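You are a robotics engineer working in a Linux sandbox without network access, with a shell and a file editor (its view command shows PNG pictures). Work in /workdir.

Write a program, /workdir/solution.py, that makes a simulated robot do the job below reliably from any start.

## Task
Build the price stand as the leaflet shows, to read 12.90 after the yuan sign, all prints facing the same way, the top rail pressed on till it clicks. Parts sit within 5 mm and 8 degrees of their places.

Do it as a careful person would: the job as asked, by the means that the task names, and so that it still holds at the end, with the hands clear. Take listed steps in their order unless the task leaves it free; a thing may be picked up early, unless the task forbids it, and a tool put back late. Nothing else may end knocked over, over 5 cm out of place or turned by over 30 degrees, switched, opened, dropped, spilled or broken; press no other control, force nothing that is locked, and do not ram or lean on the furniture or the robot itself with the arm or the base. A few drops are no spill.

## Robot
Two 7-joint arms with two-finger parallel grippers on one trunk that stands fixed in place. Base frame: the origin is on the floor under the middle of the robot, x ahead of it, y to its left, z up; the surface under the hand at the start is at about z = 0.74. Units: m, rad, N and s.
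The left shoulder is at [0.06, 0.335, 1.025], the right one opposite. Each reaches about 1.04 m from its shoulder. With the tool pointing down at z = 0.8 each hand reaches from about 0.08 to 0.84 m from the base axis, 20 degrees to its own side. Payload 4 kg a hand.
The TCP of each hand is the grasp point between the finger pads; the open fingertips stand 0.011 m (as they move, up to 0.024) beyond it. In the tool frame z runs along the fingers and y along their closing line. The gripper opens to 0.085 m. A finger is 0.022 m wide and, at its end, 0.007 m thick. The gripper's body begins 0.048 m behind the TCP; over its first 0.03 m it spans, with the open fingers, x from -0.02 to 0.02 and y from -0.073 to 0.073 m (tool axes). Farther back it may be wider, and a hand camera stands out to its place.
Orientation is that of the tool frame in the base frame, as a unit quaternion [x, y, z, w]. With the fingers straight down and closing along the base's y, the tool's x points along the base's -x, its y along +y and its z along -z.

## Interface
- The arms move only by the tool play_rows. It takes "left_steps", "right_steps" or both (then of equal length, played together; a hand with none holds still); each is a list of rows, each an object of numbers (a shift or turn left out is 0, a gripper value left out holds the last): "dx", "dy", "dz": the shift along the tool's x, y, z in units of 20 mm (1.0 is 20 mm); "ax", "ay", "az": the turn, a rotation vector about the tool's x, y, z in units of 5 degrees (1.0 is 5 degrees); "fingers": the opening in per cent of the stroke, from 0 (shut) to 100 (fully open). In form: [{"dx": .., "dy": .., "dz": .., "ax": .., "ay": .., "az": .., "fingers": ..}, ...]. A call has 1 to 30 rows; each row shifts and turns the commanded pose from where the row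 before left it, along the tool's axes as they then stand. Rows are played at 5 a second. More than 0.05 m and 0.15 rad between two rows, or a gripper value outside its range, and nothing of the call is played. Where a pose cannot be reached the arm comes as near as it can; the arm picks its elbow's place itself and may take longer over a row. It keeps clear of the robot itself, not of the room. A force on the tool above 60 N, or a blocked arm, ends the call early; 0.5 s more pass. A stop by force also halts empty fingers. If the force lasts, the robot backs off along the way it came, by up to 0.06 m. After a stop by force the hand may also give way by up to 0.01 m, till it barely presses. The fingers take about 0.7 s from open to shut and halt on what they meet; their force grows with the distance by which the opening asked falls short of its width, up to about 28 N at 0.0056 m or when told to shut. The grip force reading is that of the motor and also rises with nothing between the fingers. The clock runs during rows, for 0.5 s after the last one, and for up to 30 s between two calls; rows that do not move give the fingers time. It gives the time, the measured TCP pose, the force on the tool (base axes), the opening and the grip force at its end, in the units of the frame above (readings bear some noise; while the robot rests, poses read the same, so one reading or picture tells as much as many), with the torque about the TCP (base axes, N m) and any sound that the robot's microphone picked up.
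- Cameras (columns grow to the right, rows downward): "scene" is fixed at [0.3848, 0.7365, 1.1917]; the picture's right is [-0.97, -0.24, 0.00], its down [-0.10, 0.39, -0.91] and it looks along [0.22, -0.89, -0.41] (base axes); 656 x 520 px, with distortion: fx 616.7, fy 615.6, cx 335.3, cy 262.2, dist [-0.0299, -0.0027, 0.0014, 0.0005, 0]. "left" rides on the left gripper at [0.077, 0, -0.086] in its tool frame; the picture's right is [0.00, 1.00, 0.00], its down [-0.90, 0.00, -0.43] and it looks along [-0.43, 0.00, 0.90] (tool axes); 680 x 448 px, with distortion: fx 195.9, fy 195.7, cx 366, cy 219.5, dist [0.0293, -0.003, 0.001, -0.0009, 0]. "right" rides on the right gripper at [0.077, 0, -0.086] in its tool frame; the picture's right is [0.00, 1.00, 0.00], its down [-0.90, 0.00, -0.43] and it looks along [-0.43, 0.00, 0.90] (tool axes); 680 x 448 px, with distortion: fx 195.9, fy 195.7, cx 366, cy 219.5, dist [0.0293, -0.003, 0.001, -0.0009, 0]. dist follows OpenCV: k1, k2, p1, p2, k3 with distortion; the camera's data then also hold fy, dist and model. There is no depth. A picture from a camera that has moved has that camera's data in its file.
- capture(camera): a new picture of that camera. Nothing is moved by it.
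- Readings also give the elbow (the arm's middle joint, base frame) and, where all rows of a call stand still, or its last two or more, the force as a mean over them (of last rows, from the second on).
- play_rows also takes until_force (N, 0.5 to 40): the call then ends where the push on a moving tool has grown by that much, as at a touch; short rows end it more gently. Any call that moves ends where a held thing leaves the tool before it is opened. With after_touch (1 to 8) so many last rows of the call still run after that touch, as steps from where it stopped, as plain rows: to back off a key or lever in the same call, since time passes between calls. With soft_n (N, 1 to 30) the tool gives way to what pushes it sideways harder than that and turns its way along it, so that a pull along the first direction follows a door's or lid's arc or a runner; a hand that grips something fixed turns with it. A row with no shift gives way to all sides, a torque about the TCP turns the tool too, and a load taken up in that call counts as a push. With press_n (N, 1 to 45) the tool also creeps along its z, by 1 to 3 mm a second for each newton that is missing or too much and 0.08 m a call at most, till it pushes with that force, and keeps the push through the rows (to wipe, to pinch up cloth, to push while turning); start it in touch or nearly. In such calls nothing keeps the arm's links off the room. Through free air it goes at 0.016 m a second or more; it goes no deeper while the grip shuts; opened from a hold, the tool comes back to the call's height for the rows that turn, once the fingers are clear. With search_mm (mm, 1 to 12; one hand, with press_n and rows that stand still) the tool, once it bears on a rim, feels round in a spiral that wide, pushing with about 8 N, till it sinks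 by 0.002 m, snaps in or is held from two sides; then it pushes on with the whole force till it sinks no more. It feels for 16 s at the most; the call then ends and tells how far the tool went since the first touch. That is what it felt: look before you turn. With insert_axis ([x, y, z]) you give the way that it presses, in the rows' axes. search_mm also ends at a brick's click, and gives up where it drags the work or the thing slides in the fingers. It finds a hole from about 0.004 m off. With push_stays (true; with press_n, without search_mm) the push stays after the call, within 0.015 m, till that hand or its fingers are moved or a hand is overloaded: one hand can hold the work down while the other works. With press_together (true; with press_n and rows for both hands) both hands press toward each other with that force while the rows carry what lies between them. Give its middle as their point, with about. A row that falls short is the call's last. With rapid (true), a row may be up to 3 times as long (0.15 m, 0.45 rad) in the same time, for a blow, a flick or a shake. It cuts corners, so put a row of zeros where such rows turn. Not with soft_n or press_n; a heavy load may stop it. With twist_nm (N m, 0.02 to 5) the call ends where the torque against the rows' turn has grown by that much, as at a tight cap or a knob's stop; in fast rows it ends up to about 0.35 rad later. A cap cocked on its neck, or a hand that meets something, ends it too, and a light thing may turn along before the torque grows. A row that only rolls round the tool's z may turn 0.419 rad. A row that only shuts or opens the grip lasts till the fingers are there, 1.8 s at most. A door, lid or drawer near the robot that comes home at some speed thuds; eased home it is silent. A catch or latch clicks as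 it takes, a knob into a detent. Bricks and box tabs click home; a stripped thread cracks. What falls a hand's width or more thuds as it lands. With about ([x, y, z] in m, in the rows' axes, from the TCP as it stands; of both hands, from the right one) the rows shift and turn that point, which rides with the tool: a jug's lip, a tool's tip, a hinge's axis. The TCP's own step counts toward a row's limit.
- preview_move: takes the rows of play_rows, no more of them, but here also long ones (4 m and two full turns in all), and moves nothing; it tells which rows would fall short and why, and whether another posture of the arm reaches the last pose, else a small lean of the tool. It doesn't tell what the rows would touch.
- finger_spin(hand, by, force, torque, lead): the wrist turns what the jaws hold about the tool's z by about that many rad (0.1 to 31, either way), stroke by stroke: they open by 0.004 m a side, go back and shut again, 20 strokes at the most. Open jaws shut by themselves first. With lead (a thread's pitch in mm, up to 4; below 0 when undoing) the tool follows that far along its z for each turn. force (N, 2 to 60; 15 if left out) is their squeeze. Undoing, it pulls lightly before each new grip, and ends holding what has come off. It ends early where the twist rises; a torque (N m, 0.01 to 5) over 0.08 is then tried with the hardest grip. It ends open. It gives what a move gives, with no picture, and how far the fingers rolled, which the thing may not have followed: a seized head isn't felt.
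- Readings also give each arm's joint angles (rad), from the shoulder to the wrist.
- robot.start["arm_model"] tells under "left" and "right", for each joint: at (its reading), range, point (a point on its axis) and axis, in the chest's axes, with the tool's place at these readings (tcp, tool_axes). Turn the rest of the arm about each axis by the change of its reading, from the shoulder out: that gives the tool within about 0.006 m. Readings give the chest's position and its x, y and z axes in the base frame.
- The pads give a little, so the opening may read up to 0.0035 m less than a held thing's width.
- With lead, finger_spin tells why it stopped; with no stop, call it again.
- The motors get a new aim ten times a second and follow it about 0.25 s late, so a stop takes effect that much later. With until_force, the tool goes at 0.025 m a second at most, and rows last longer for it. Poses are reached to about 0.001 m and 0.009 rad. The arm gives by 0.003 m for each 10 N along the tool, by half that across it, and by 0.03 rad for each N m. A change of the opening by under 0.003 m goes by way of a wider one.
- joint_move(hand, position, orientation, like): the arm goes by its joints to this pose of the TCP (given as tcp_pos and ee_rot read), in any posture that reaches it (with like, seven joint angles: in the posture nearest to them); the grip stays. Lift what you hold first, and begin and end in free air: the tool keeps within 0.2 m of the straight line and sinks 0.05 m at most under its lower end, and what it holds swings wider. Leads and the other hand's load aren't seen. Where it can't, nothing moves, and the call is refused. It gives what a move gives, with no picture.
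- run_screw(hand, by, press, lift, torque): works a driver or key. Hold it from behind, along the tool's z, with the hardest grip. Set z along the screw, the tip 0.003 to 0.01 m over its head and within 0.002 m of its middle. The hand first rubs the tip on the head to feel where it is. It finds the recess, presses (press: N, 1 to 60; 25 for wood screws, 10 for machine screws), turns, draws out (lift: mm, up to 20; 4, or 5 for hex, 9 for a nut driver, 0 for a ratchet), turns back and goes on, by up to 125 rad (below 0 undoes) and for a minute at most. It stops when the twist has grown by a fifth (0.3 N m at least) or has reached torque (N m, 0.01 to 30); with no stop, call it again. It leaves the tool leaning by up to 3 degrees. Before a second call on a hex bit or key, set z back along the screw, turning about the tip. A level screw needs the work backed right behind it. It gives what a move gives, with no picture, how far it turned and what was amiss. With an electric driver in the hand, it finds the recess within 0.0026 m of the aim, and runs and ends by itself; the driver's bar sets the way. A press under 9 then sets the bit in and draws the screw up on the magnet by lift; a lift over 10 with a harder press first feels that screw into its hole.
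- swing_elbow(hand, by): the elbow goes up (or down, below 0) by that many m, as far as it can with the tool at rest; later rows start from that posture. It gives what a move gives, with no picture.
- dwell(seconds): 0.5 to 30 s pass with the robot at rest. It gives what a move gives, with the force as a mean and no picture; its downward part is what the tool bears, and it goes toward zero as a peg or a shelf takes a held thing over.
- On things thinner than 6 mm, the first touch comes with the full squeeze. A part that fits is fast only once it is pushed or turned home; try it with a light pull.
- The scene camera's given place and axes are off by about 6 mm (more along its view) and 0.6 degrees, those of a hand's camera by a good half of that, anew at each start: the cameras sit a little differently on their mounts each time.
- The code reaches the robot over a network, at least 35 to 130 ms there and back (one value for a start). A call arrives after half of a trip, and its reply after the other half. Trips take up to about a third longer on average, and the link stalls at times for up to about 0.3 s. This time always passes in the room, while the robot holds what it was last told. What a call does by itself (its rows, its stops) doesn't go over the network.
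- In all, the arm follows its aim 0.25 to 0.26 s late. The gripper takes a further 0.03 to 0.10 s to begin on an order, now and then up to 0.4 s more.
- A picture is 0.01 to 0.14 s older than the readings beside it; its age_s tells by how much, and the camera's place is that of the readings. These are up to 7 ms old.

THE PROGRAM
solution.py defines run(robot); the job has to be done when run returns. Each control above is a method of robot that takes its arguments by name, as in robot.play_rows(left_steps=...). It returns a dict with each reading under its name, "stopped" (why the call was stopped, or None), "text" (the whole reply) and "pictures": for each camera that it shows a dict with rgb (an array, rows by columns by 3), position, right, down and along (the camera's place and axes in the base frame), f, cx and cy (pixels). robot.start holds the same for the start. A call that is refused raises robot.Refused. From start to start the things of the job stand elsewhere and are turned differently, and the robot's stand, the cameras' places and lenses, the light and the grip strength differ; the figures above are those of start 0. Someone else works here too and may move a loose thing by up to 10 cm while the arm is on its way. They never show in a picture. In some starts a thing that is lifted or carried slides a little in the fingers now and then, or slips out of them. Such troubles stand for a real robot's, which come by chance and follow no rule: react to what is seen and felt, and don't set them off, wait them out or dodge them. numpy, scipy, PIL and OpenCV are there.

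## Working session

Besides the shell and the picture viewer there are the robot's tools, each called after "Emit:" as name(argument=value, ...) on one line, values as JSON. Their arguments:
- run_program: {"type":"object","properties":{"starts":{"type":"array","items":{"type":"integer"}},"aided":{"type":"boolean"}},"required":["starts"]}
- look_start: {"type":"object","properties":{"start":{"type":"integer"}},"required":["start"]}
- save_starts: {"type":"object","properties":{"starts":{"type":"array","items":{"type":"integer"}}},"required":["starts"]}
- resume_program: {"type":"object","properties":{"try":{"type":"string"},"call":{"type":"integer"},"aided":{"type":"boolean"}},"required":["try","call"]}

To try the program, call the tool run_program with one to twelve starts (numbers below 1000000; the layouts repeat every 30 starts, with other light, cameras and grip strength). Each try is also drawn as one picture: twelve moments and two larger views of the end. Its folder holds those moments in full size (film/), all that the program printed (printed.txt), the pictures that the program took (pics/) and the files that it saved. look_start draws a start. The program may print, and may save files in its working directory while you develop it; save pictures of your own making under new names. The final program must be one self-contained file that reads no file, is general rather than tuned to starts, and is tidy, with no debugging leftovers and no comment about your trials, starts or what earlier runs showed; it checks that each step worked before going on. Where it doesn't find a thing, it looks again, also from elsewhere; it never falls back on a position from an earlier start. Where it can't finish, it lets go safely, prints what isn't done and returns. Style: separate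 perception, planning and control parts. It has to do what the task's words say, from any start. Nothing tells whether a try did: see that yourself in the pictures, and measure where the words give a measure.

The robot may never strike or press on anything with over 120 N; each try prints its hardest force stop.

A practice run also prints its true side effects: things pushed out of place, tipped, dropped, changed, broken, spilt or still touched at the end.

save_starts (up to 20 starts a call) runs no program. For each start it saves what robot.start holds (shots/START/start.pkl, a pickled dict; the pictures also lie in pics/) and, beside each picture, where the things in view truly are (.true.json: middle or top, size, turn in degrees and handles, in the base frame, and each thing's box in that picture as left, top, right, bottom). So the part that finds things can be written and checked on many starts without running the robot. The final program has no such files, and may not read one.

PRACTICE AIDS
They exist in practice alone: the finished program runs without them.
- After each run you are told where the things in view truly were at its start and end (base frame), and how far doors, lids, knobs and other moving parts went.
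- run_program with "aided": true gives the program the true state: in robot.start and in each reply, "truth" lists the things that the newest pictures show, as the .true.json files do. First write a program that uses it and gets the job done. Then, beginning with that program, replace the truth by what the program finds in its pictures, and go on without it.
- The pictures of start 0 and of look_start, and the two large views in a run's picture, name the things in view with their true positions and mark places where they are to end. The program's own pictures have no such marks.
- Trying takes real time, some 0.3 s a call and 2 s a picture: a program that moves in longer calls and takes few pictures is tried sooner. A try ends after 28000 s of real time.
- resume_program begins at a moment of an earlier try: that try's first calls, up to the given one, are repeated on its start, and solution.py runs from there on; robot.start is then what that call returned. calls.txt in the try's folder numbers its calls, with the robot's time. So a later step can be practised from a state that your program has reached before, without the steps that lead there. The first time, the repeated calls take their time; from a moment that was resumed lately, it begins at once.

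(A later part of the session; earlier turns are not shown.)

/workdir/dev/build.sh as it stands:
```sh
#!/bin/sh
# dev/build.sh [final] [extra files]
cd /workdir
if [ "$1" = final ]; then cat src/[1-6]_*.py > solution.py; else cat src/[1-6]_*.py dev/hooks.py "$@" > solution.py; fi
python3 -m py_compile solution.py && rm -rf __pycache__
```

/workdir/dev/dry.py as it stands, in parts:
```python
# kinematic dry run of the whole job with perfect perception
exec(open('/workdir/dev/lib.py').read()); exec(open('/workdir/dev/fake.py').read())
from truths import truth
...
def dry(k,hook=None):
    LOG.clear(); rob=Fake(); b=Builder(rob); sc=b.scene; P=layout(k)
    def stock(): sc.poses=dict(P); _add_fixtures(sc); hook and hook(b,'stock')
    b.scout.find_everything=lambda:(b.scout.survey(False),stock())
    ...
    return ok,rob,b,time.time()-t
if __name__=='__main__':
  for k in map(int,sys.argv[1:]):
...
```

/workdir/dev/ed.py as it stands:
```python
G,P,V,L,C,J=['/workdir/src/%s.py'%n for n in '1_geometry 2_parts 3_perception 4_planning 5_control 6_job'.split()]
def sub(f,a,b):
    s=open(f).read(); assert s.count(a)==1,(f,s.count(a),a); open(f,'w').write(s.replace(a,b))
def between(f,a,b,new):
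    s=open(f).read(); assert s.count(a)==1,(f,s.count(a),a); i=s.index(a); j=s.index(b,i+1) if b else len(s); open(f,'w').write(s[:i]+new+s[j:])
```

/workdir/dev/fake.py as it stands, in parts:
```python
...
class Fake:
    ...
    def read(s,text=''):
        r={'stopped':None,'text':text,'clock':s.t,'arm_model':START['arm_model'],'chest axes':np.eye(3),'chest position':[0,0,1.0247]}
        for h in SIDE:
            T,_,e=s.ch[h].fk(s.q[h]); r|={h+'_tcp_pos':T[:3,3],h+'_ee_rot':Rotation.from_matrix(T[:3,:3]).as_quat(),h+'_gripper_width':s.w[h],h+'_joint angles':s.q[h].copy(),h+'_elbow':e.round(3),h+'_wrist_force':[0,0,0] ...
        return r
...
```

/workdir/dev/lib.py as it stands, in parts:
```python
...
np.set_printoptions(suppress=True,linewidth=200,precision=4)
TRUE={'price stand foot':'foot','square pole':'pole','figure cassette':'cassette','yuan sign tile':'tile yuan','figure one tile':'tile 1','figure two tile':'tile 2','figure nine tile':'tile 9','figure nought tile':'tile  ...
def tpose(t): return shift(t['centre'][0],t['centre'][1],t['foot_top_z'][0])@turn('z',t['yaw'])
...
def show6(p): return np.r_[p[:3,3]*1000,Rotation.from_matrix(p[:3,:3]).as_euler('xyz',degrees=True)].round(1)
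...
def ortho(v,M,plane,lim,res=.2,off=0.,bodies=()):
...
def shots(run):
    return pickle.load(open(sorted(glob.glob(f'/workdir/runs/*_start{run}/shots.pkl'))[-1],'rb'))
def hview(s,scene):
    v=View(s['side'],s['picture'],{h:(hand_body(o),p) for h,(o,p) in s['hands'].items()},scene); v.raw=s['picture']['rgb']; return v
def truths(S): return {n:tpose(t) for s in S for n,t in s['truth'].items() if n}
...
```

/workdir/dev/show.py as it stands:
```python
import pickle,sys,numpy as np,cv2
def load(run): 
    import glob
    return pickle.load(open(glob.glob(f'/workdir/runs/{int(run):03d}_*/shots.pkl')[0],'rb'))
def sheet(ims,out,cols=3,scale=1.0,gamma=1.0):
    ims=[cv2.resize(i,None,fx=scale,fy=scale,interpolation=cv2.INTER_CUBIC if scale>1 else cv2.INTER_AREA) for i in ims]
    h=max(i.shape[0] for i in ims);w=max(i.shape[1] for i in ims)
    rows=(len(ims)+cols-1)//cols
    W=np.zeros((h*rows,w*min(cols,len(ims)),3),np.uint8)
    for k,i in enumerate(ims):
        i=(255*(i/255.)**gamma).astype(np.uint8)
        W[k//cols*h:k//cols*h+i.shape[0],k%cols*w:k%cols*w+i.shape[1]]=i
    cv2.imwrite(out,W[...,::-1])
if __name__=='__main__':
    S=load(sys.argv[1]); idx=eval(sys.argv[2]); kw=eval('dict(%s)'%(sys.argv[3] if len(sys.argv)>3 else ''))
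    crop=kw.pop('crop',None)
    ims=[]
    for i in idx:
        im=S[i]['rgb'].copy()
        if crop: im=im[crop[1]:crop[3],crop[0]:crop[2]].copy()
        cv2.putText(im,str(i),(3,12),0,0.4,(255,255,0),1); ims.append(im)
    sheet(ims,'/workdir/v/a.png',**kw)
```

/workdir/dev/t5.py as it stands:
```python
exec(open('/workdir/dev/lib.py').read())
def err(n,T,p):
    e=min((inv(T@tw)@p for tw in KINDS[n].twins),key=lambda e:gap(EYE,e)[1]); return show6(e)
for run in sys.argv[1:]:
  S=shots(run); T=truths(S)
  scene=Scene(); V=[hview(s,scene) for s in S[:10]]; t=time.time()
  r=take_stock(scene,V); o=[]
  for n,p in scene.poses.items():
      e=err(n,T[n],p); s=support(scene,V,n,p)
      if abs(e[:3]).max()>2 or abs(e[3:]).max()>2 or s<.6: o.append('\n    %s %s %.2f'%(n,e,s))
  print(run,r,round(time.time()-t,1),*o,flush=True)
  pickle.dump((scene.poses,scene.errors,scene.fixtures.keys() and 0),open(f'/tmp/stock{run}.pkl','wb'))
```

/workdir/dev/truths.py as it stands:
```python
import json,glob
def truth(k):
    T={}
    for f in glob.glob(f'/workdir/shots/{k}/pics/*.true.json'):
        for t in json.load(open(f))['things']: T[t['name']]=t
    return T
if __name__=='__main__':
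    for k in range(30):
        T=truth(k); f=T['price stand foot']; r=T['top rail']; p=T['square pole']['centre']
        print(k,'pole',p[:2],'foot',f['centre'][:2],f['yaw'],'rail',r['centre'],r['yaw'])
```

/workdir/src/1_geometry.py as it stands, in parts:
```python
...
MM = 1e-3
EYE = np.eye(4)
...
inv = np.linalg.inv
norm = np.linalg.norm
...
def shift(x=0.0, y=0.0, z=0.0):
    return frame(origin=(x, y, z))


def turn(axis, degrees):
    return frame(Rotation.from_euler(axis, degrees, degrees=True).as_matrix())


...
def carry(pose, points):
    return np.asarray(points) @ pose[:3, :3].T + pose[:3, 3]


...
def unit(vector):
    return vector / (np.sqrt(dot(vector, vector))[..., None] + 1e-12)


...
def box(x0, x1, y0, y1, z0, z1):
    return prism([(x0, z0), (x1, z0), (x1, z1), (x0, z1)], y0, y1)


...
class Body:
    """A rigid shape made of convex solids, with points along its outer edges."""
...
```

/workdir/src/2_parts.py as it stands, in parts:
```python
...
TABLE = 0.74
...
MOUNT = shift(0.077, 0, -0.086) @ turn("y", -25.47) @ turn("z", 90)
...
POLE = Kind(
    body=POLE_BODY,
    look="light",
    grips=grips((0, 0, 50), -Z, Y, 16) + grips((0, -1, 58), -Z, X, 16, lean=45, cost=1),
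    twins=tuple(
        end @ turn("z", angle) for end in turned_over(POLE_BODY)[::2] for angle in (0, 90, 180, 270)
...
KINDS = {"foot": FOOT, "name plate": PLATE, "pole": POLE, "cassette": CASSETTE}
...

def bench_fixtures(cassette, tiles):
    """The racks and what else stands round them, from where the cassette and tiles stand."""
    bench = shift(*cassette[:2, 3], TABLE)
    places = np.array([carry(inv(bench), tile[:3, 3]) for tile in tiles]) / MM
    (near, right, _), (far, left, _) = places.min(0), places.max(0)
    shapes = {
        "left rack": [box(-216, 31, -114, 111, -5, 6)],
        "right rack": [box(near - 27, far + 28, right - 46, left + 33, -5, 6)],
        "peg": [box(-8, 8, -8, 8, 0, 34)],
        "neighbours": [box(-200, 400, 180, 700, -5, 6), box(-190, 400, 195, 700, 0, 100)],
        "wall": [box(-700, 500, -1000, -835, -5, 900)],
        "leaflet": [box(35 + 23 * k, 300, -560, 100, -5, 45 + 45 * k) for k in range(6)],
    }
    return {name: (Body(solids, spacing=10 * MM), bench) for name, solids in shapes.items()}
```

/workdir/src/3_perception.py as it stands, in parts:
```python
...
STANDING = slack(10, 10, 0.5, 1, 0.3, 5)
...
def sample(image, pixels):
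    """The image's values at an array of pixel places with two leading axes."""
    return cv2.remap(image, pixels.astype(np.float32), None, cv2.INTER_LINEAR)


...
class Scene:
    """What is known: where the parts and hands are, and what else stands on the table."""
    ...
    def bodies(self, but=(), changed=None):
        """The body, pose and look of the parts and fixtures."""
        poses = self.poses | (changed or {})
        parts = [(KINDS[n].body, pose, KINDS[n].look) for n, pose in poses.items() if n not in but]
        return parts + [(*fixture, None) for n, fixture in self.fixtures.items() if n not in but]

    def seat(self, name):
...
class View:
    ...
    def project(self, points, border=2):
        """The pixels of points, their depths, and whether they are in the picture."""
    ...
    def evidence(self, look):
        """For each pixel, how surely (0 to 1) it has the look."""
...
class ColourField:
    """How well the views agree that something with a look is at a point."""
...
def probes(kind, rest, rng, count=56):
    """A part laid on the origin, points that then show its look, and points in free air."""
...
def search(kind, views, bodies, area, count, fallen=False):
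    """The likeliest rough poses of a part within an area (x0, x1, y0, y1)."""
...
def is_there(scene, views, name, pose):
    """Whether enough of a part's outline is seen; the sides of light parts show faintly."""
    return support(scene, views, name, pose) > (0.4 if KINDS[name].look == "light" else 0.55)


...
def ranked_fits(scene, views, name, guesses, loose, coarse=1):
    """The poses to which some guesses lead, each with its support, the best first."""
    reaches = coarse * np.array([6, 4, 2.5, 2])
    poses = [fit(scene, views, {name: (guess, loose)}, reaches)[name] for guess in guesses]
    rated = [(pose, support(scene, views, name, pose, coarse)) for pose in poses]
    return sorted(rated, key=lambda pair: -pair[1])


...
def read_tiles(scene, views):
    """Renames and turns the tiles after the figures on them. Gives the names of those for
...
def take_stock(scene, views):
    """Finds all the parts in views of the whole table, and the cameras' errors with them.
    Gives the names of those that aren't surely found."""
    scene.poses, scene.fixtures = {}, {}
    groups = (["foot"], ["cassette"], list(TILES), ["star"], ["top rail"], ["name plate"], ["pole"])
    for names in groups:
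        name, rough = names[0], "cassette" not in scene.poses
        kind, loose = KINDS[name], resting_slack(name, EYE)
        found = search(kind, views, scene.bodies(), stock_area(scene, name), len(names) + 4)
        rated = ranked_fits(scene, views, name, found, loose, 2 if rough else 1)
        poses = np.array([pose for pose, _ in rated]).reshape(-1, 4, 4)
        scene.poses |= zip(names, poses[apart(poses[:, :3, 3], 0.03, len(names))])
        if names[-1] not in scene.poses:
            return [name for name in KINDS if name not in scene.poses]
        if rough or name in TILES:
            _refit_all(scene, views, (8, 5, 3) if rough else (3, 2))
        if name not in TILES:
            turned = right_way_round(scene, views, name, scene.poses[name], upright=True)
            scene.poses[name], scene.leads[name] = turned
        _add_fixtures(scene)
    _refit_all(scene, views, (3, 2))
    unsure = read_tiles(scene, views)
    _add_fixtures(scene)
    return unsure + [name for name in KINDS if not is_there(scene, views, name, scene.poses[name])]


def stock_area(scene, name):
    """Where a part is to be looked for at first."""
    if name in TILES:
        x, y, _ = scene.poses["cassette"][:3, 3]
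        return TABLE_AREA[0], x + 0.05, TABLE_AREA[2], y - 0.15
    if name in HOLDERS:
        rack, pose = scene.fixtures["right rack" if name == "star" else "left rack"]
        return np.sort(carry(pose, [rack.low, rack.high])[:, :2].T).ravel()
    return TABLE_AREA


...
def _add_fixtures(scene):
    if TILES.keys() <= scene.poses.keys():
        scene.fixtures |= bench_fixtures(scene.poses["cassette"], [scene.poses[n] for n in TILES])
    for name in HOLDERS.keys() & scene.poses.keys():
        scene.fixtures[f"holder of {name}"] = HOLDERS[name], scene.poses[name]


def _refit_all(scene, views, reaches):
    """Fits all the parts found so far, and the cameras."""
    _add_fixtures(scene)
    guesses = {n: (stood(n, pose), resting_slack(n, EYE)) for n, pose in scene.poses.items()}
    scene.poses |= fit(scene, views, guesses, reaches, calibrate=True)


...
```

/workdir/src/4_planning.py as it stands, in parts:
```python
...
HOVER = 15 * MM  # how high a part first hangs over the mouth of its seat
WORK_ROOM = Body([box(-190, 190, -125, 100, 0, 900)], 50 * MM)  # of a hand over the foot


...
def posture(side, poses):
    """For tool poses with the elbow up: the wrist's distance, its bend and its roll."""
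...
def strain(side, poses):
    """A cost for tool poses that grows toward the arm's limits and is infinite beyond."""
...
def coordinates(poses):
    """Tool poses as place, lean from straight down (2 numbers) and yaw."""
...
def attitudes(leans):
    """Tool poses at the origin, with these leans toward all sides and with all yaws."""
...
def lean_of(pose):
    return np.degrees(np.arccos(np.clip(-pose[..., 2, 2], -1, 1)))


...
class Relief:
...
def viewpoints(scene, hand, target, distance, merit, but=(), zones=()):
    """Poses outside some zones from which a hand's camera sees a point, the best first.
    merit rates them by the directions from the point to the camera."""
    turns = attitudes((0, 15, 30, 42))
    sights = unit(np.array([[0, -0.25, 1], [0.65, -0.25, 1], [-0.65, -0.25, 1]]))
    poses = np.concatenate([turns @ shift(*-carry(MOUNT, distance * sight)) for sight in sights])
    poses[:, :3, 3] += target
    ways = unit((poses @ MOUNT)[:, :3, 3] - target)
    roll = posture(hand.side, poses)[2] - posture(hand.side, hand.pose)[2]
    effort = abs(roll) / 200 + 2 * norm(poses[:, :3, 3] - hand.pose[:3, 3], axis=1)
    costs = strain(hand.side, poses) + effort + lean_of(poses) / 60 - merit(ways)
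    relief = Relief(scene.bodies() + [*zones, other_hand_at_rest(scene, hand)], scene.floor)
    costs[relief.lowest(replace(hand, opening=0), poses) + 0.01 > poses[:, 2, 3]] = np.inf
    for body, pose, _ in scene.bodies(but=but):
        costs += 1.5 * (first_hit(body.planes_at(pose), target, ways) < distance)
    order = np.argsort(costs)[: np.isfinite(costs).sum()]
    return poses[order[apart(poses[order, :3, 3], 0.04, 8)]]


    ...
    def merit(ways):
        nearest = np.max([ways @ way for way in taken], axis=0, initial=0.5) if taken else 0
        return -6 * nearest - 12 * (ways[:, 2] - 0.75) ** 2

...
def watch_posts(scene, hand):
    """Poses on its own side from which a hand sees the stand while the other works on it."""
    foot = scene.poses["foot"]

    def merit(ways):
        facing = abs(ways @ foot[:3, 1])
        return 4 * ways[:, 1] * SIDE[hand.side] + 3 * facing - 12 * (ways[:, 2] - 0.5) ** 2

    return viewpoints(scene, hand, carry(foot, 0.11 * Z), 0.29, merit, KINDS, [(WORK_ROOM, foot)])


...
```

View /workdir/v/a.png

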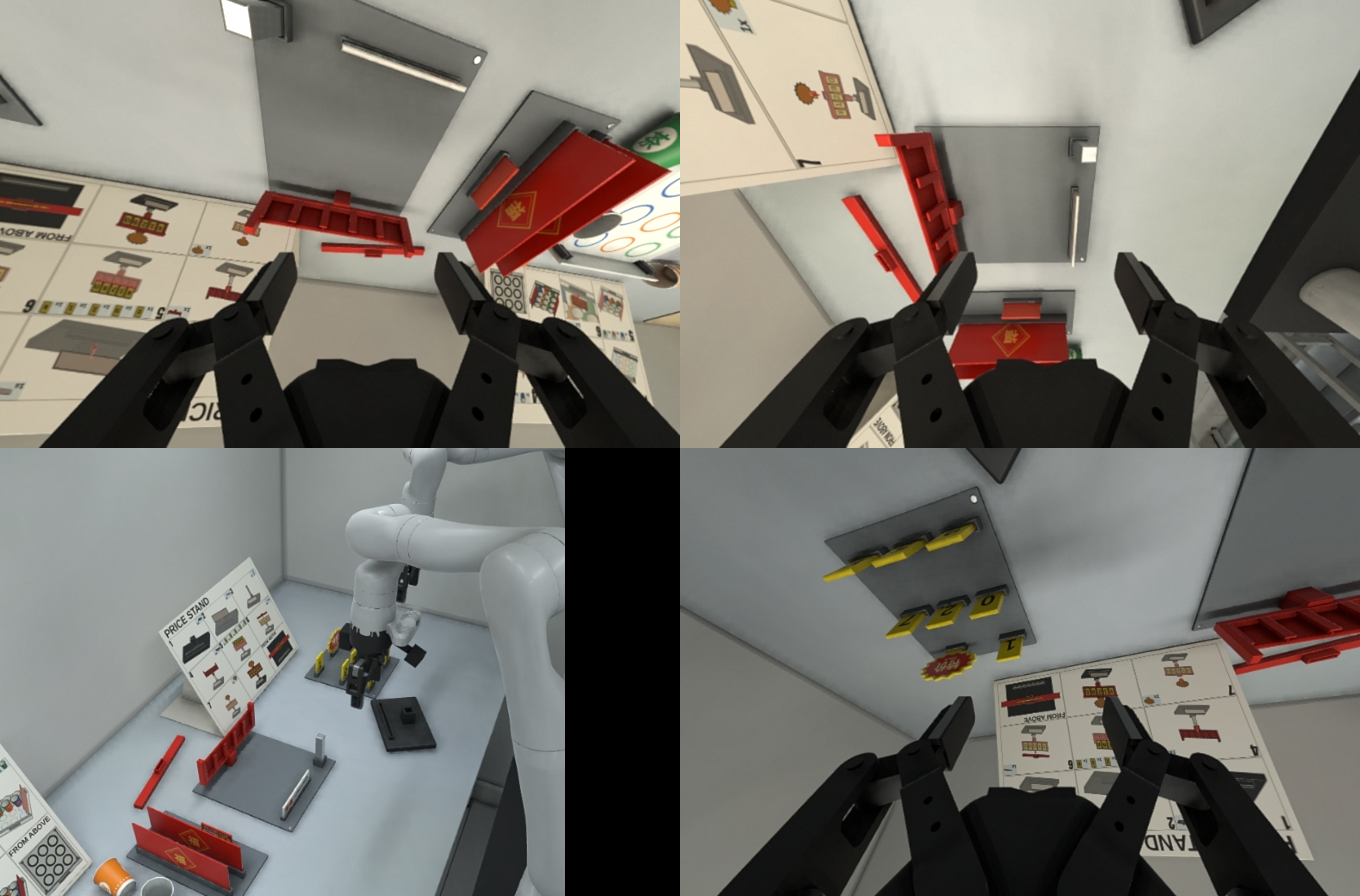

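```bash
cd /workdir && cat > /tmp/d3.py <<'E'
exec(open('/workdir/dev/lib.py').read())
ims=[]
for run in (222,210,223,219,220,224,212,232,213,217,237,239):
    S=shots(run); T=truths(S); sc=Scene(); V=[hview(s,sc) for s in S]
    c=T['cassette'][:3,3]; M=shift(c[0],c[1],TABLE)
    im=ortho(V[6],M,'xy',(-50,250,-500,100),res=1.5); im2=ortho(V[1],M,'xy',(-50,250,-500,100),res=1.5)
    im[:100]=np.where(im2[:100].sum(2,keepdims=True)>0,im2[:100],im[:100])
    for y in range(-500,100,100): cv2.line(im,(0,int((100-y)/1.5)),(8,int((100-y)/1.5)),(255,0,0),1)
    for x in range(0,250,50): cv2.line(im,(int((x+50)/1.5),0),(int((x+50)/1.5),8),(255,0,0),1)
    cv2.putText(im,'%d %.2f %.2f'%(run,*c[:2]),(2,390),0,.45,(0,0,255),1); ims.append(im)
sheet(ims,'/workdir/v/a.png',6)
E
python3 /tmp/d3.py && echo ok
```

```text
ok
```

View /workdir/v/a.png

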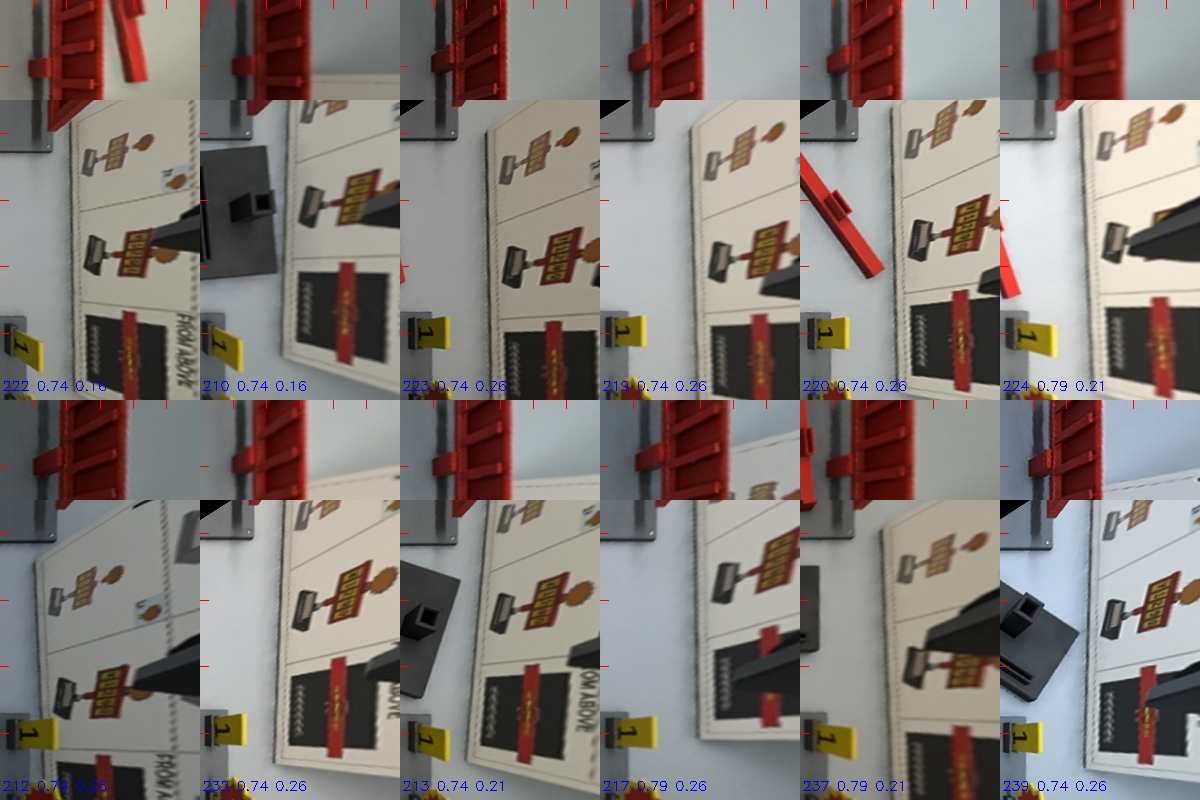

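```bash
cd /workdir && cat > /tmp/d3.py <<'E'
exec(open('/workdir/dev/lib.py').read())
ims=[]
for run in (222,210,223,219,220,224,212,232,213,217,237,239):
    S=shots(run); T=truths(S); sc=Scene(); V=[hview(s,sc) for s in S]
    sc.poses,sc.errors,_=pickle.load(open(f'/tmp/stock{run}.pkl','rb')); _add_fixtures(sc)
    field=ColourField('vivid',V,sc.bodies()); t=time.time()
    bench=sc.fixtures['wall'][1]
    along,up=np.mgrid[-0.42:0.42:0.008,0.02:0.24:0.008]
    pts=np.stack([0*up,along,up],-1)
    def rate(p): return (field(carry(p,pts))**4).sum()
    best=None
    for lean in (20,25,30,35):
        poses=[bench@shift(x,-.25)@turn('z',a)@turn('y',lean) for x in np.arange(-.03,.2,.008) for a in range(-12,13,4)]
        r=[rate(p) for p in poses]; k=np.argmax(r)
        print(lean,round(r[k]),end=' | ')
        if best is None or r[k]>best[0]: best=(r[k],poses[k])
    p=best[1]; v=field(carry(p,pts))**4; w=v.sum(1); c=np.cumsum(w)/w.sum()
    print(run,show6(inv(bench)@p),np.interp([.03,.5,.97],c,along[:,0]).round(3),round(time.time()-t,1))
    im=np.median([ortho(x,p,'yz',(-420,420,-20,400),res=2.5) for x in (V[1],V[6],V[5])],axis=0).astype(np.uint8)
    ims.append(np.r_[im,cv2.resize((v.T[::-1]*255).astype(np.uint8),(im.shape[1],88))[...,None].repeat(3,2)])
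sheet(ims,'/workdir/v/a.png',4)
E
ls /tmp/stock*.pkl | wc -l; OMP_NUM_THREADS=1 python3 /tmp/d3.py && echo ok
```

```text
16
20 83 | 25 89 | 30 85 | 35 87 | 222 [  66. -250.    0.    0.   25.    4.] [-0.219 -0.053  0.107] 6.6
20 73 | 25 72 | 30 75 | 35 72 | 210 [  74. -250.    0.    0.   30.    0.] [-0.161 -0.001  0.168] 6.6
20 85 | 25 86 | 30 90 | 35 85 | 223 [  74. -250.    0.    0.   30.    0.] [-0.249 -0.092  0.084] 6.4
20 72 | 25 71 | 30 71 | 35 71 | 219 [  98. -250.    0.    0.   20.    4.] [-0.247 -0.089  0.081] 5.2
20 75 | 25 79 | 30 77 | 35 79 | 220 [  90. -250.    0.    0.   25.    0.] [-0.214 -0.053  0.119] 5.2
20 61 | 25 64 | 30 62 | 35 63 | 224 [  82. -250.    0.    0.   25.    4.] [-0.22  -0.119  0.108] 6.1
20 86 | 25 88 | 30 91 | 35 88 | 212 [  -6. -250.    0.    0.   30.    4.] [-0.294 -0.131  0.035] 5.2
20 70 | 25 73 | 30 72 | 35 70 | 232 [  74. -250.    0.    0.   25.   -4.] [-0.177 -0.008  0.156] 6.2
20 80 | 25 80 | 30 83 | 35 82 | 213 [  58. -250.    0.   -0.   30.   -4.] [-0.167 -0.005  0.161] 6.1
20 65 | 25 63 | 30 65 | 35 65 | 217 [  90. -250.    0.    0.   30.    4.] [-0.137  0.039  0.191] 6.3
20 68 | 25 69 | 30 69 | 35 70 | 237 [  66. -250.    0.    0.   35.    0.] [-0.242 -0.149  0.075] 5.4
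20 72 | 25 73 | 30 73 | 35 72 | 239 [  82. -250.    0.    0.   30.    0.] [-0.176 -0.015  0.152] 5.7
ok
```

View /workdir/v/a.png

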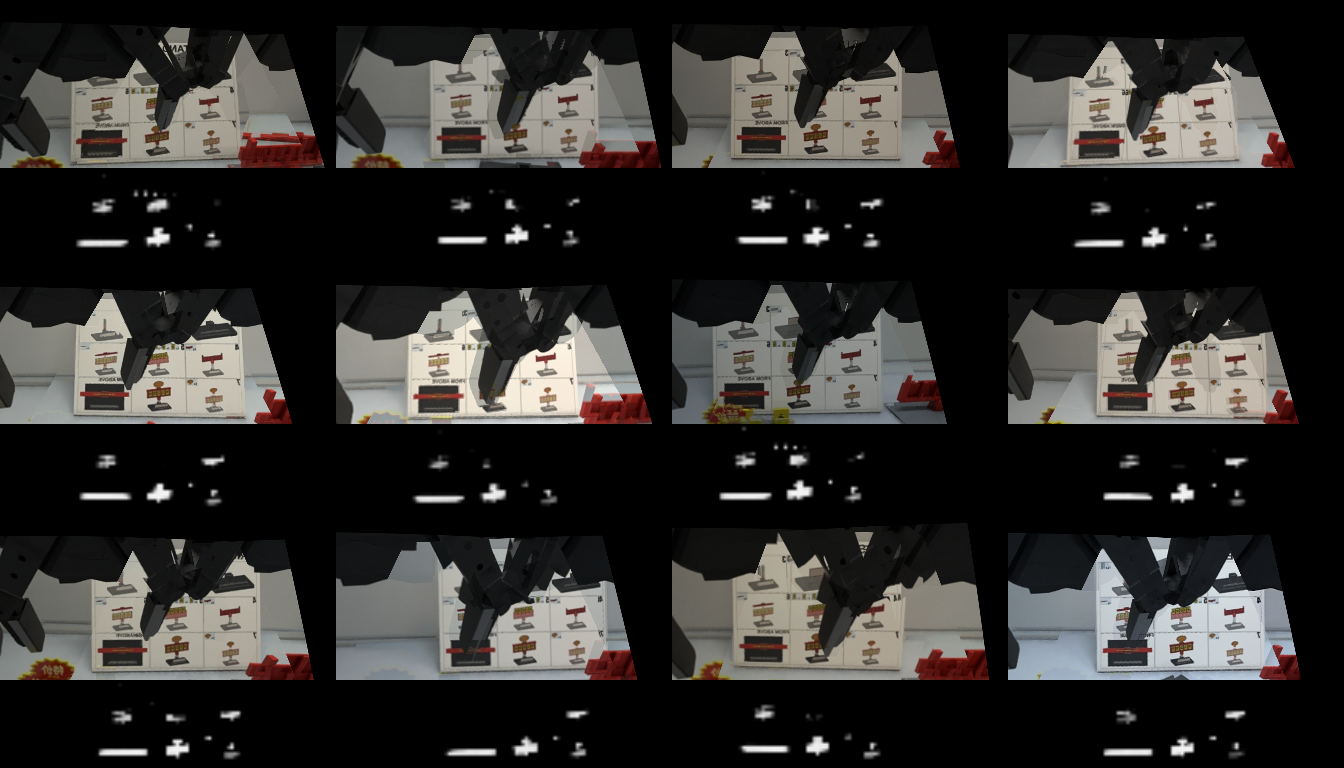

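```bash
cd /workdir && python3 - <<'E'
exec(open('/workdir/dev/ed.py').read())
sub(P,'''        "leaflet": [box(35 + 23 * k, 300, -560, 100, -5, 45 + 45 * k) for k in range(6)],
''','')
sub(P,'''def bench_fixtures(''','''def leaflet_body(right, left):
    """The leaning leaflet, in axes whose y runs along its lower edge."""
    return Body([box(15 * k - 10, 200, right, left, -5, 30 * (k + 1)) for k in range(11)], 10 * MM)


def bench_fixtures(''')
sub(V,'''def stock_area(''','''def find_leaflet(scene, views):
    """The leaflet's body and pose, from where the views agree on its coloured drawings."""
    field, bench = ColourField("vivid", views, scene.bodies()), scene.fixtures["wall"][1]
    along, up = np.mgrid[-0.42:0.42:0.008, 0.02:0.24:0.008]
    points = np.stack([0.45 * up, along, 0.89 * up], -1)
    places = itertools.product(np.arange(-0.04, 0.2, 0.008), range(-12, 13, 4))
    poses = [bench @ shift(x, -0.25) @ turn("z", yaw) for x, yaw in places]
    amounts = np.array([(field(carry(pose, points)) ** 4).sum(1).cumsum() for pose in poses])
    best = amounts[:, -1].argmax()
    ends = np.interp(np.array([0.03, 0.97]) * amounts[best, -1], amounts[best], along[:, 0])
    return leaflet_body(*ends / MM + [-30, 85]), poses[best]


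def stock_area(''')
sub(V,'''    unsure = read_tiles(scene, views)
    _add_fixtures(scene)
''','''    unsure = read_tiles(scene, views)
    _add_fixtures(scene)
    scene.fixtures["leaflet"] = find_leaflet(scene, views)
''')
sub('/workdir/dev/dry.py','''_add_fixtures(sc); hook''','''_add_fixtures(sc); sc.fixtures['leaflet']=leaflet_body(-220,220),shift(P['cassette'][0,3]+(0 if k==2 else .06),P['cassette'][1,3]-(.36 if k==2 else .27),TABLE); hook''')
E
cat > /tmp/d2.py <<'E'
import sys; sys.argv=['x']
exec(open('/workdir/dev/dry.py').read().replace("if __name__=='__main__':","if 0:"))
_w=watch_posts
def watch_posts(sc,hand):
    r=_w(sc,hand); print(k,hand.side,len(r),(coordinates(r[0])*[1000,1000,1000,57.3,57.3,57.3]).round() if len(r) else '', carry(inv(sc.poses['foot']),(r[0]@MOUNT)[:3,3]).round(2) if len(r) else ''); return r
for k in (19,5,1): dry(k)
E
OMP_NUM_THREADS=1 python3 /tmp/d2.py | uniq
```

```text
19 right 8 [ 581. -168.  929.   42.   -0.   60.] [0.19 0.2  0.21]
19 left 0  
5 right 1 [283. -89. 973.  13.  -8. -90.] [0.02 0.18 0.33]
5 left 3 [640.  87. 885. -36.  21. -60.] [ 0.2  -0.2   0.18]
5 right 1 [283. -89. 973.  13.  -8. -90.] [0.02 0.18 0.33]
5 left 3 [640.  87. 885. -36.  21. -60.] [ 0.2  -0.2   0.18]
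1 right 8 [ 413. -203.  906.   30.    0.  180.] [ 0.1  -0.24  0.24]
1 left 8 [413. 219. 906. -30.   0. 180.] [-0.    0.26  0.24]
1 right 8 [ 413. -203.  906.   30.    0.  180.] [ 0.1  -0.24  0.24]
1 left 8 [413. 219. 906. -30.   0. 180.] [-0.    0.26  0.24]
```

```bash
cd /workdir && python3 - <<'E'
exec(open('/workdir/dev/ed.py').read())
between(L,'''    turns = attitudes((0, 15, 30, 42))''','''    roll = posture(hand.side, poses)[2] - posture(hand.side, hand.pose)[2]''','''    turns = attitudes((0, 15, 30, 42))
    sights = unit(np.array([[0, -0.25, 1], [0.65, -0.25, 1], [-0.65, -0.25, 1]]))
    spots = [carry(MOUNT, distance * share * sight) for sight in sights for share in (1, 1.2, 1.4)]
    poses = shift(*target) @ np.concatenate([turns @ shift(*-spot) for spot in spots])
    poses = poses[np.isfinite(strain(hand.side, poses))]
    eyes = (poses @ MOUNT)[:, :3, 3] - target
    ways = unit(eyes)
''')
sub(L,'''    costs = strain(hand.side, poses) + effort + lean_of(poses) / 60 - merit(ways)
''','''    costs = strain(hand.side, poses) + effort + lean_of(poses) / 60 - merit(ways)
    costs += 4 * norm(eyes, axis=1) / distance
''')
sub(L,'''WORK_ROOM = Body([box(-190, 190, -125, 100, 0, 900)], 50 * MM)  # of a hand over the foot
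''','''WORK_ROOM = Body([box(-190, 190, -68, 92, 0, 900), box(-110, 110, -122, 0, 0, 900)], 50 * MM)
''')
sub(L,'0.11 * Z), 0.29,','0.11 * Z), 0.26,')
E
OMP_NUM_THREADS=1 python3 /tmp/d2.py | uniq;export OMP_NUM_THREADS=1; (python3 dev/dry.py $(seq 0 14) > /tmp/a.txt 2>&1 &) ; timeout 500 python3 dev/dry.py $(seq 15 29) > /tmp/b.txt 2>&1; sleep 30; cat /tmp/a.txt /tmp/b.txt | grep -E "False|!!|^12 |^17 " | cut -c1-250
```

```text
19 right 8 [ 570. -143.  919.   42.   -0.   60.] [0.17 0.18 0.2 ]
19 left 8 [371. 206. 874. -42.  -0.  30.] [-0.19 -0.22  0.22]
19 right 8 [ 517. -188.  911.   15.   26. -150.] [0.06 0.23 0.23]
19 left 8 [371. 206. 874. -42.  -0.  30.] [-0.19 -0.22  0.22]
5 right 8 [ 299. -169.  969.   30.    0.  120.] [-0.22  0.15  0.27]
5 left 8 [550. 183. 916. -26.  15. 150.] [ 0.19 -0.21  0.25]
5 right 8 [ 620. -190.  921.   26.   15. -120.] [-0.16 -0.21  0.28]
5 left 8 [550. 183. 916. -26.  15. 150.] [ 0.19 -0.21  0.25]
1 right 8 [ 408. -177.  893.   30.    0.  180.] [ 0.09 -0.22  0.23]
1 left 8 [408. 193. 893. -30.   0. 180.] [-0.    0.23  0.23]
1 right 8 [ 408. -177.  893.   30.    0.  180.] [ 0.09 -0.22  0.23]
1 left 8 [408. 193. 893. -30.   0. 180.] [-0.    0.23  0.23]
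12 True clock 312 cpu 10 elbow-wall 0.26 foot:l28/0 cassette:l3/0 top rail:l38/24
17 True clock 357 cpu 14 elbow-wall 0.20 foot:l28/0 cassette:l50/15 cassette:r3/0 tile 1:r5/20 top rail:l20/0
```

```bash
cd /workdir && cat > /tmp/d3.py <<'E'
exec(open('/workdir/dev/lib.py').read())
S=shots(241); T=truths(S); sc=Scene(); V=[hview(s,sc) for s in S[:10]]
print(take_stock(sc,V)); print(show6(sc.poses['pole']),show6(T['pole']))
del sc.poses['pole']; del sc.fixtures['holder of pole']
f=search(POLE,V,sc.bodies(),stock_area(sc,'pole'),5); print([show6(p)[:3] for p in f])
print([(show6(p),round(s,2)) for p,s in ranked_fits(sc,V,'pole',f+[T['pole']],STANDING)])
top=carry(T['pole'],(0,0,.085)); ims=[]
for v in V[:8]:
    px,d,ins=v.project(top[None]); u,w=px[0].astype(int)
    if ins[0]:
        pad=lambda im:cv2.copyMakeBorder(im,50,50,50,50,0)[w:w+100,u:u+100]
        ims.append(np.r_[pad(v.raw),pad((v.evidence('light')*255).astype(np.uint8)[...,None].repeat(3,2))])
sheet(ims,'/workdir/v/a.png',8,1.6)
E
OMP_NUM_THREADS=1 python3 /tmp/d3.py && echo ok; cat /tmp/a.txt /tmp/b.txt | grep -c True
```

```text
[]
[745.6 272.6 746.   -0.    0.  109. ] [555. 170. 746.   0.   0. -90.]
[array([772.3, 130.8, 746. ]), array([750.4, 262.2, 746. ]), array([788.1, 209.4, 746. ]), array([794.7, 154.1, 746. ]), array([765.2, 244.9, 746. ])]
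[(array([554.7, 172. , 746.2,  -0.2,  -0. , -89.1]), np.float64(0.58)), (array([745. , 271.5, 746. ,   0. ,   0. , 103.8]), np.float64(0.36)), (array([ 759.3,  242. ,  746. ,   -0.3,   -0. , -163.7]), np.float64(0.22)), (array([790.2, 211.9, 746. ,  -0.1,   0. , 124.3]), np.float64(0.17)), (array([771. , 132.7, 745.9,  -1. ,  -0. , 176.1]), np.float64(0.11)), (array([797.9, 154.7, 746. ,  -0.6,  -0. , 141.1]), np.float64(0.11))]
ok
30
```

View /workdir/v/a.png

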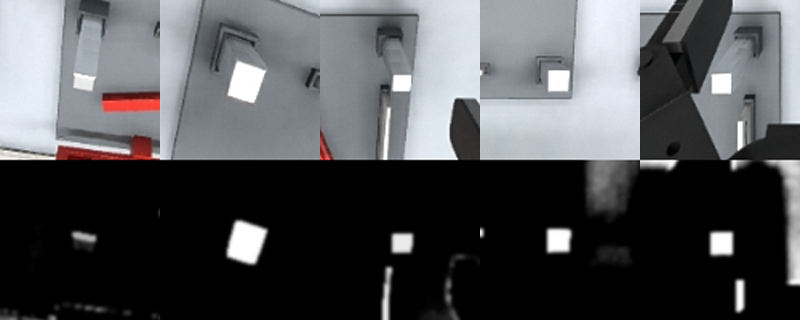

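```bash
cd /workdir && cat >> /tmp/d3.py <<'E'
field=ColourField('light',V,sc.bodies()); laid,solid,air=probes(POLE,EYE,np.random.default_rng(0)); print(len(solid),len(air))
for p in f+[T['pole'],T['pole']@shift(-.002)]:
    v=field(carry(p,np.r_[solid,air])[None])[0]; print(show6(p)[:2],(v[:len(solid)]**2).mean().round(2),(v[len(solid):]**6).mean().round(2))
    o=[]
    for view,ev,scr in field.layers:
        px,d,ins=view.project(carry(p,solid)[None]); ins&=d<sample(scr,px); o.append('%.1f/%.1f'%((ins*sample(ev,px)).mean(),ins.mean()))
    print('    ',*o)
E
OMP_NUM_THREADS=1 python3 /tmp/d3.py | tail -15
```

```text
56 56
[772.3 130.8] 0.73 0.11
     0.0/0.0 0.9/1.0 0.6/1.0 0.0/0.0 1.0/1.0 1.0/1.0 1.0/1.0 0.0/0.0 0.0/0.0 0.8/1.0
[750.4 262.2] 0.61 0.04
     0.7/1.0 1.0/1.0 0.0/0.0 0.0/0.0 0.0/0.0 0.0/0.0 0.0/0.0 0.0/0.0 0.0/0.0 0.0/0.0
[788.1 209.4] 0.6 0.06
     0.6/1.0 1.0/1.0 0.6/1.0 0.0/0.0 0.0/0.0 1.0/1.0 0.0/0.0 0.0/0.0 0.0/0.0 0.0/0.0
[794.7 154.1] 0.74 0.21
     0.2/0.3 0.9/1.0 0.7/1.0 0.0/0.0 1.0/1.0 1.0/1.0 1.0/1.0 0.0/0.0 0.0/0.0 0.7/1.0
[765.2 244.9] 0.62 0.09
     0.7/1.0 1.0/1.0 0.0/0.0 0.0/0.0 0.0/0.0 0.0/0.0 0.0/0.0 0.0/0.0 0.0/0.0 0.0/0.0
[555. 170.] 0.44 0.0
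     0.3/1.0 0.8/1.0 0.8/1.0 0.9/1.0 0.0/0.0 0.0/0.0 0.0/0.0 0.0/0.0 0.5/0.6 0.4/1.0
[555. 172.] 0.47 0.0
     0.3/1.0 0.9/1.0 0.8/1.0 0.9/1.0 0.0/0.0 0.0/0.0 0.0/0.0 0.0/0.0 0.5/0.6 0.4/1.0
```

```bash
cd /workdir && python3 - <<'E'
exec(open('/workdir/dev/ed.py').read())
sub(V,'''    _add_fixtures(scene)
    scene.fixtures["leaflet"] = find_leaflet(scene, views)
''','''    _add_fixtures(scene)
''')
sub(V,'''        _add_fixtures(scene)
    _refit_all(scene, views, (3, 2))
''','''        _add_fixtures(scene)
        if name == "top rail":
            scene.fixtures["leaflet"] = find_leaflet(scene, views)
    _refit_all(scene, views, (3, 2))
''')
sub(V,'''        return parts + [(*fixture, None) for n, fixture in self.fixtures.items() if n not in but]
''','''        fixed = [(*f, "light" if n == "leaflet" else None) for n, f in self.fixtures.items() if n not in but]
        return parts + fixed
''')
sub(V,"stock_area(scene, name), len(names) + 4)","stock_area(scene, name), len(names) + 5)")
sub(V,'''> (0.4 if KINDS[name].look == "light" else 0.55)''','''> (0.44 if KINDS[name].look == "light" else 0.55)''')
E
export OMP_NUM_THREADS=1; (python3 dev/t5.py 241 245 210 223 222 219 220 > /tmp/a.txt 2>&1 &) ; python3 dev/t5.py 224 212 232 213 217 237 239 > /tmp/b.txt 2>&1; sleep 15; cat /tmp/a.txt /tmp/b.txt | cut -c1-150; sh dev/build.sh
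```

```text
241 [] 34.4
245 [] 31.3 
    foot [ -21.6 -106.6   -0.2   -0.    -0.    -1.3] 0.79 
    tile yuan [ 0.9 -3.2  0.2 -0.   0.  -0.2] 0.81 
    tile 0 [ 1.5 -2.2 -0.3 -0.  -0.   0.5] 0.82 
    tile 2 [ 1.9 -2.6 -0.2 -0.3 -0.   0.3] 0.80 
    tile 5 [ 0.9 -3.8  0.4 -0.7 -0.  -1.8] 0.69 
    tile 7 [ 1.8 -2.8 -0.2 -0.1  0.  -0.5] 0.83 
    tile 9 [ 0.9 -3.5  0.4 -0.8  0.   0.4] 0.72 
    star [ 2.4 -3.1  0.2 -1.5 -0.1 -0.4] 0.86 
    name plate [257.5 -83.5 -11.9   0.3   0.  171.9] 0.77 
    pole [ 0.1  1.5 -0.  -0.2  0.1 -2.1] 0.52
210 [] 27.4 
    pole [1.2 1.6 0.3 0.4 0.  0.4] 0.56
223 [] 23.8 
    top rail [ 1.3  0.2  3.6 -0.2 -1.6 -0.4] 0.86 
    pole [-1.7 -1.6  0.1 -0.1 -0.   5.9] 0.46
222 [] 23.8 
    pole [-0.9  0.9  0.2  0.1 -0.   2.8] 0.57
219 [] 26.2 
    top rail [ 1.4  0.7  4.3 -0.1 -1.9  0.1] 0.87
220 [] 26.2
224 [] 34.0 
    pole [0.4 0.5 0.2 0.7 0.1 2.1] 0.50
212 [] 31.6 
    star [ 2.2  1.  -0.1 -1.2 -0.1 -0.5] 0.74
232 [] 27.3 
    cassette [ 0.1  2.6 -0.2  0.5  0.  -0.1] 0.87 
    top rail [-0.8  1.3  5.3 -0.3  2.6 -0.5] 0.82
213 [] 24.2 
    pole [-0.3 -0.1  0.2 -0.2  0.   1.8] 0.53
217 ['tile 1', 'tile 1'] 29.1 
    tile 0 [ 0.1  2.1 -0.1  0.1  0.   0.5] 0.86 
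    tile 1 [  -0.5    9.6   -0.5   -0.8    0.  -155.8] 0.41 
    tile 2 [ 0.4  2.2 -0.1  0.1 -0.   0.7] 0.86 
    tile 5 [ 0.4  2.3 -0.1  0.2 -0.   0.6] 0.72 
    tile 7 [ 0.6  2.1 -0.2 -0.  -0.   0.5] 0.84 
    star [ 0.9  2.2  0.4 -0.9 -0.1 -0.3] 0.84 
    top rail [ 1.2 -2.1  0.2  0.2  0.1 -0.2] 0.91
237 [] 27.2 
    foot [ 0.4 -2.1  0.   0.  -0.1 -0.2] 0.75 
    tile yuan [ 2.2  0.9 -0.3  0.2 -0.   0.4] 0.78 
    tile 5 [ 2.2  0.9 -0.1 -0.1 -0.   0.8] 0.65 
    tile 9 [ 2.2  1.3 -0.2  0.3 -0.   1. ] 0.70 
    star [ 3.3  2.3  0.2 -0.1 -0.  -0. ] 0.80 
    pole [-0.1  1.   0.2 -0.1  0.1  0.5] 0.52
239 [] 24.2
```

Emit:
run_program(starts=[241,245], aided=true)

```text
start 241: the program ran to its end; ended at 393 s after 266 calls; force stops 0; side effects: sign one is still touched; picture: runs/019_start241/film.png
truly, at the start (base frame, m): price stand foot middle [0.625, 0.008, 0.766], turned -11.0 degrees; square pole middle [0.555, 0.17, 0.788], turned -90.0 degrees; figure cassette middle [0.74, 0.26, 0.796], turned -90.0 degrees; yuan sign tile middle [0.55, -0.26, 0.777], turned -90.0 degrees; figure one tile middle [0.7, -0.14, 0.777], turned -90.0 degrees; figure two tile middle [0.625, -0.2, 0.777], turned -90.0 degrees; figure nine tile middle [0.55, -0.14, 0.777], turned -90.0 degrees; figure nought tile middle [0.625, -0.14, 0.777], turned -90.0 degrees; sale star middle [0.701, -0.245, 0.784], turned -90.0 degrees; name plate middle [0.555, 0.29, 0.764], turned -90.0 degrees; top rail middle [0.633, 0.303, 0.758], turned -73.0 degrees; figure five tile middle [0.55, -0.2, 0.777], turned -90.0 degrees; figure seven tile middle [0.625, -0.26, 0.777], turned -90.0 degrees; cup price ticket middle [0.645, 0.46, 0.767], turned -180.0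 degrees; shelf divider middle [0.665, 0.505, 0.791], turned 0.0 degrees
truly, at the end (base frame, m): price stand foot middle [0.448, 0.01, 0.766], turned -10.0 degrees; figure cassette middle [0.45, 0.021, 0.865], turned 80.0 degrees; yuan sign tile middle [0.436, -0.058, 0.881], turned 80.0 degrees; figure one tile middle [0.36, -0.369, 0.964], turned 90.0 degrees; figure two tile middle [0.625, -0.2, 0.777], turned -90.0 degrees; figure nine tile middle [0.55, -0.14, 0.777], turned -90.0 degrees; figure nought tile middle [0.625, -0.14, 0.777], turned -90.0 degrees; sale star middle [0.701, -0.245, 0.784], turned -90.0 degrees; name plate middle [0.441, -0.032, 0.776], turned -10.0 degrees; top rail middle [0.633, 0.303, 0.758], turned -73.0 degrees; figure five tile middle [0.55, -0.2, 0.777], turned -90.0 degrees; figure seven tile middle [0.625, -0.26, 0.777], turned -90.0 degrees; cup price ticket middle [0.645, 0.46, 0.767], turned -180.0 degrees; shelf divider middle [0.665, 0.505, 0.791], turned 0.0 degrees
Stopped (tile 1: the right hand finds no way). Not done: tile 1, tile 2, tile 9, tile 0, top rail, star.

start 245: the program ran to its end; ended at 741 s after 514 calls; force stops 0; side effects: none; picture: runs/019_start245/film.png
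truly, at the start (base frame, m): price stand foot middle [0.576, -0.038, 0.766], turned 97.0 degrees; square pole middle [0.555, 0.12, 0.788], turned -90.0 degrees; figure cassette middle [0.74, 0.21, 0.796], turned -90.0 degrees; yuan sign tile middle [0.55, -0.31, 0.777], turned -90.0 degrees; figure one tile middle [0.7, -0.19, 0.777], turned -90.0 degrees; figure two tile middle [0.625, -0.25, 0.777], turned -90.0 degrees; figure nine tile middle [0.55, -0.19, 0.777], turned -90.0 degrees; figure nought tile middle [0.625, -0.19, 0.777], turned -90.0 degrees; sale star middle [0.701, -0.295, 0.784], turned -90.0 degrees; name plate middle [0.555, 0.24, 0.764], turned -90.0 degrees; top rail middle [0.637, 0.209, 0.758], turned -94.0 degrees; figure five tile middle [0.55, -0.25, 0.777], turned -90.0 degrees; figure seven tile middle [0.625, -0.31, 0.777], turned -90.0 degrees; cup price ticket middle [0.645, 0.41, 0.767], turned -180.0 degrees; shelf divider middle [0.665, 0.455, 0.791], turned 0.0 degrees
truly, at the end (base frame, m): price stand foot middle [0.464, -0.032, 0.766], turned 97.0 degrees; square pole middle [0.452, -0.033, 0.8], turned -83.0 degrees; figure cassette middle [0.452, -0.033, 0.864], turned 97.0 degrees; yuan sign tile middle [0.462, -0.113, 0.882], turned 97.0 degrees; figure one tile middle [0.457, -0.073, 0.882], turned 97.0 degrees; figure two tile middle [0.453, -0.034, 0.882], turned 97.0 degrees; figure nine tile middle [0.447, 0.006, 0.882], turned 97.0 degrees; figure nought tile middle [0.443, 0.047, 0.882], turned 97.0 degrees; sale star middle [0.454, -0.033, 0.956], turned 97.0 degrees; name plate middle [0.506, -0.026, 0.776], turned 97.0 degrees; top rail middle [0.452, -0.033, 0.918], turned -83.0 degrees; figure five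 tile middle [0.55, -0.25, 0.777], turned -90.0 degrees; figure seven tile middle [0.625, -0.31, 0.777], turned -90.0 degrees; cup price ticket middle [0.645, 0.41, 0.767], turned -180.0 degrees; green paper cup middle [0.555, 0.577, 0.765], turned -105.0 degrees; shelf divider middle [0.665, 0.455, 0.791], turned 0.0 degrees
The price stand is built.
```

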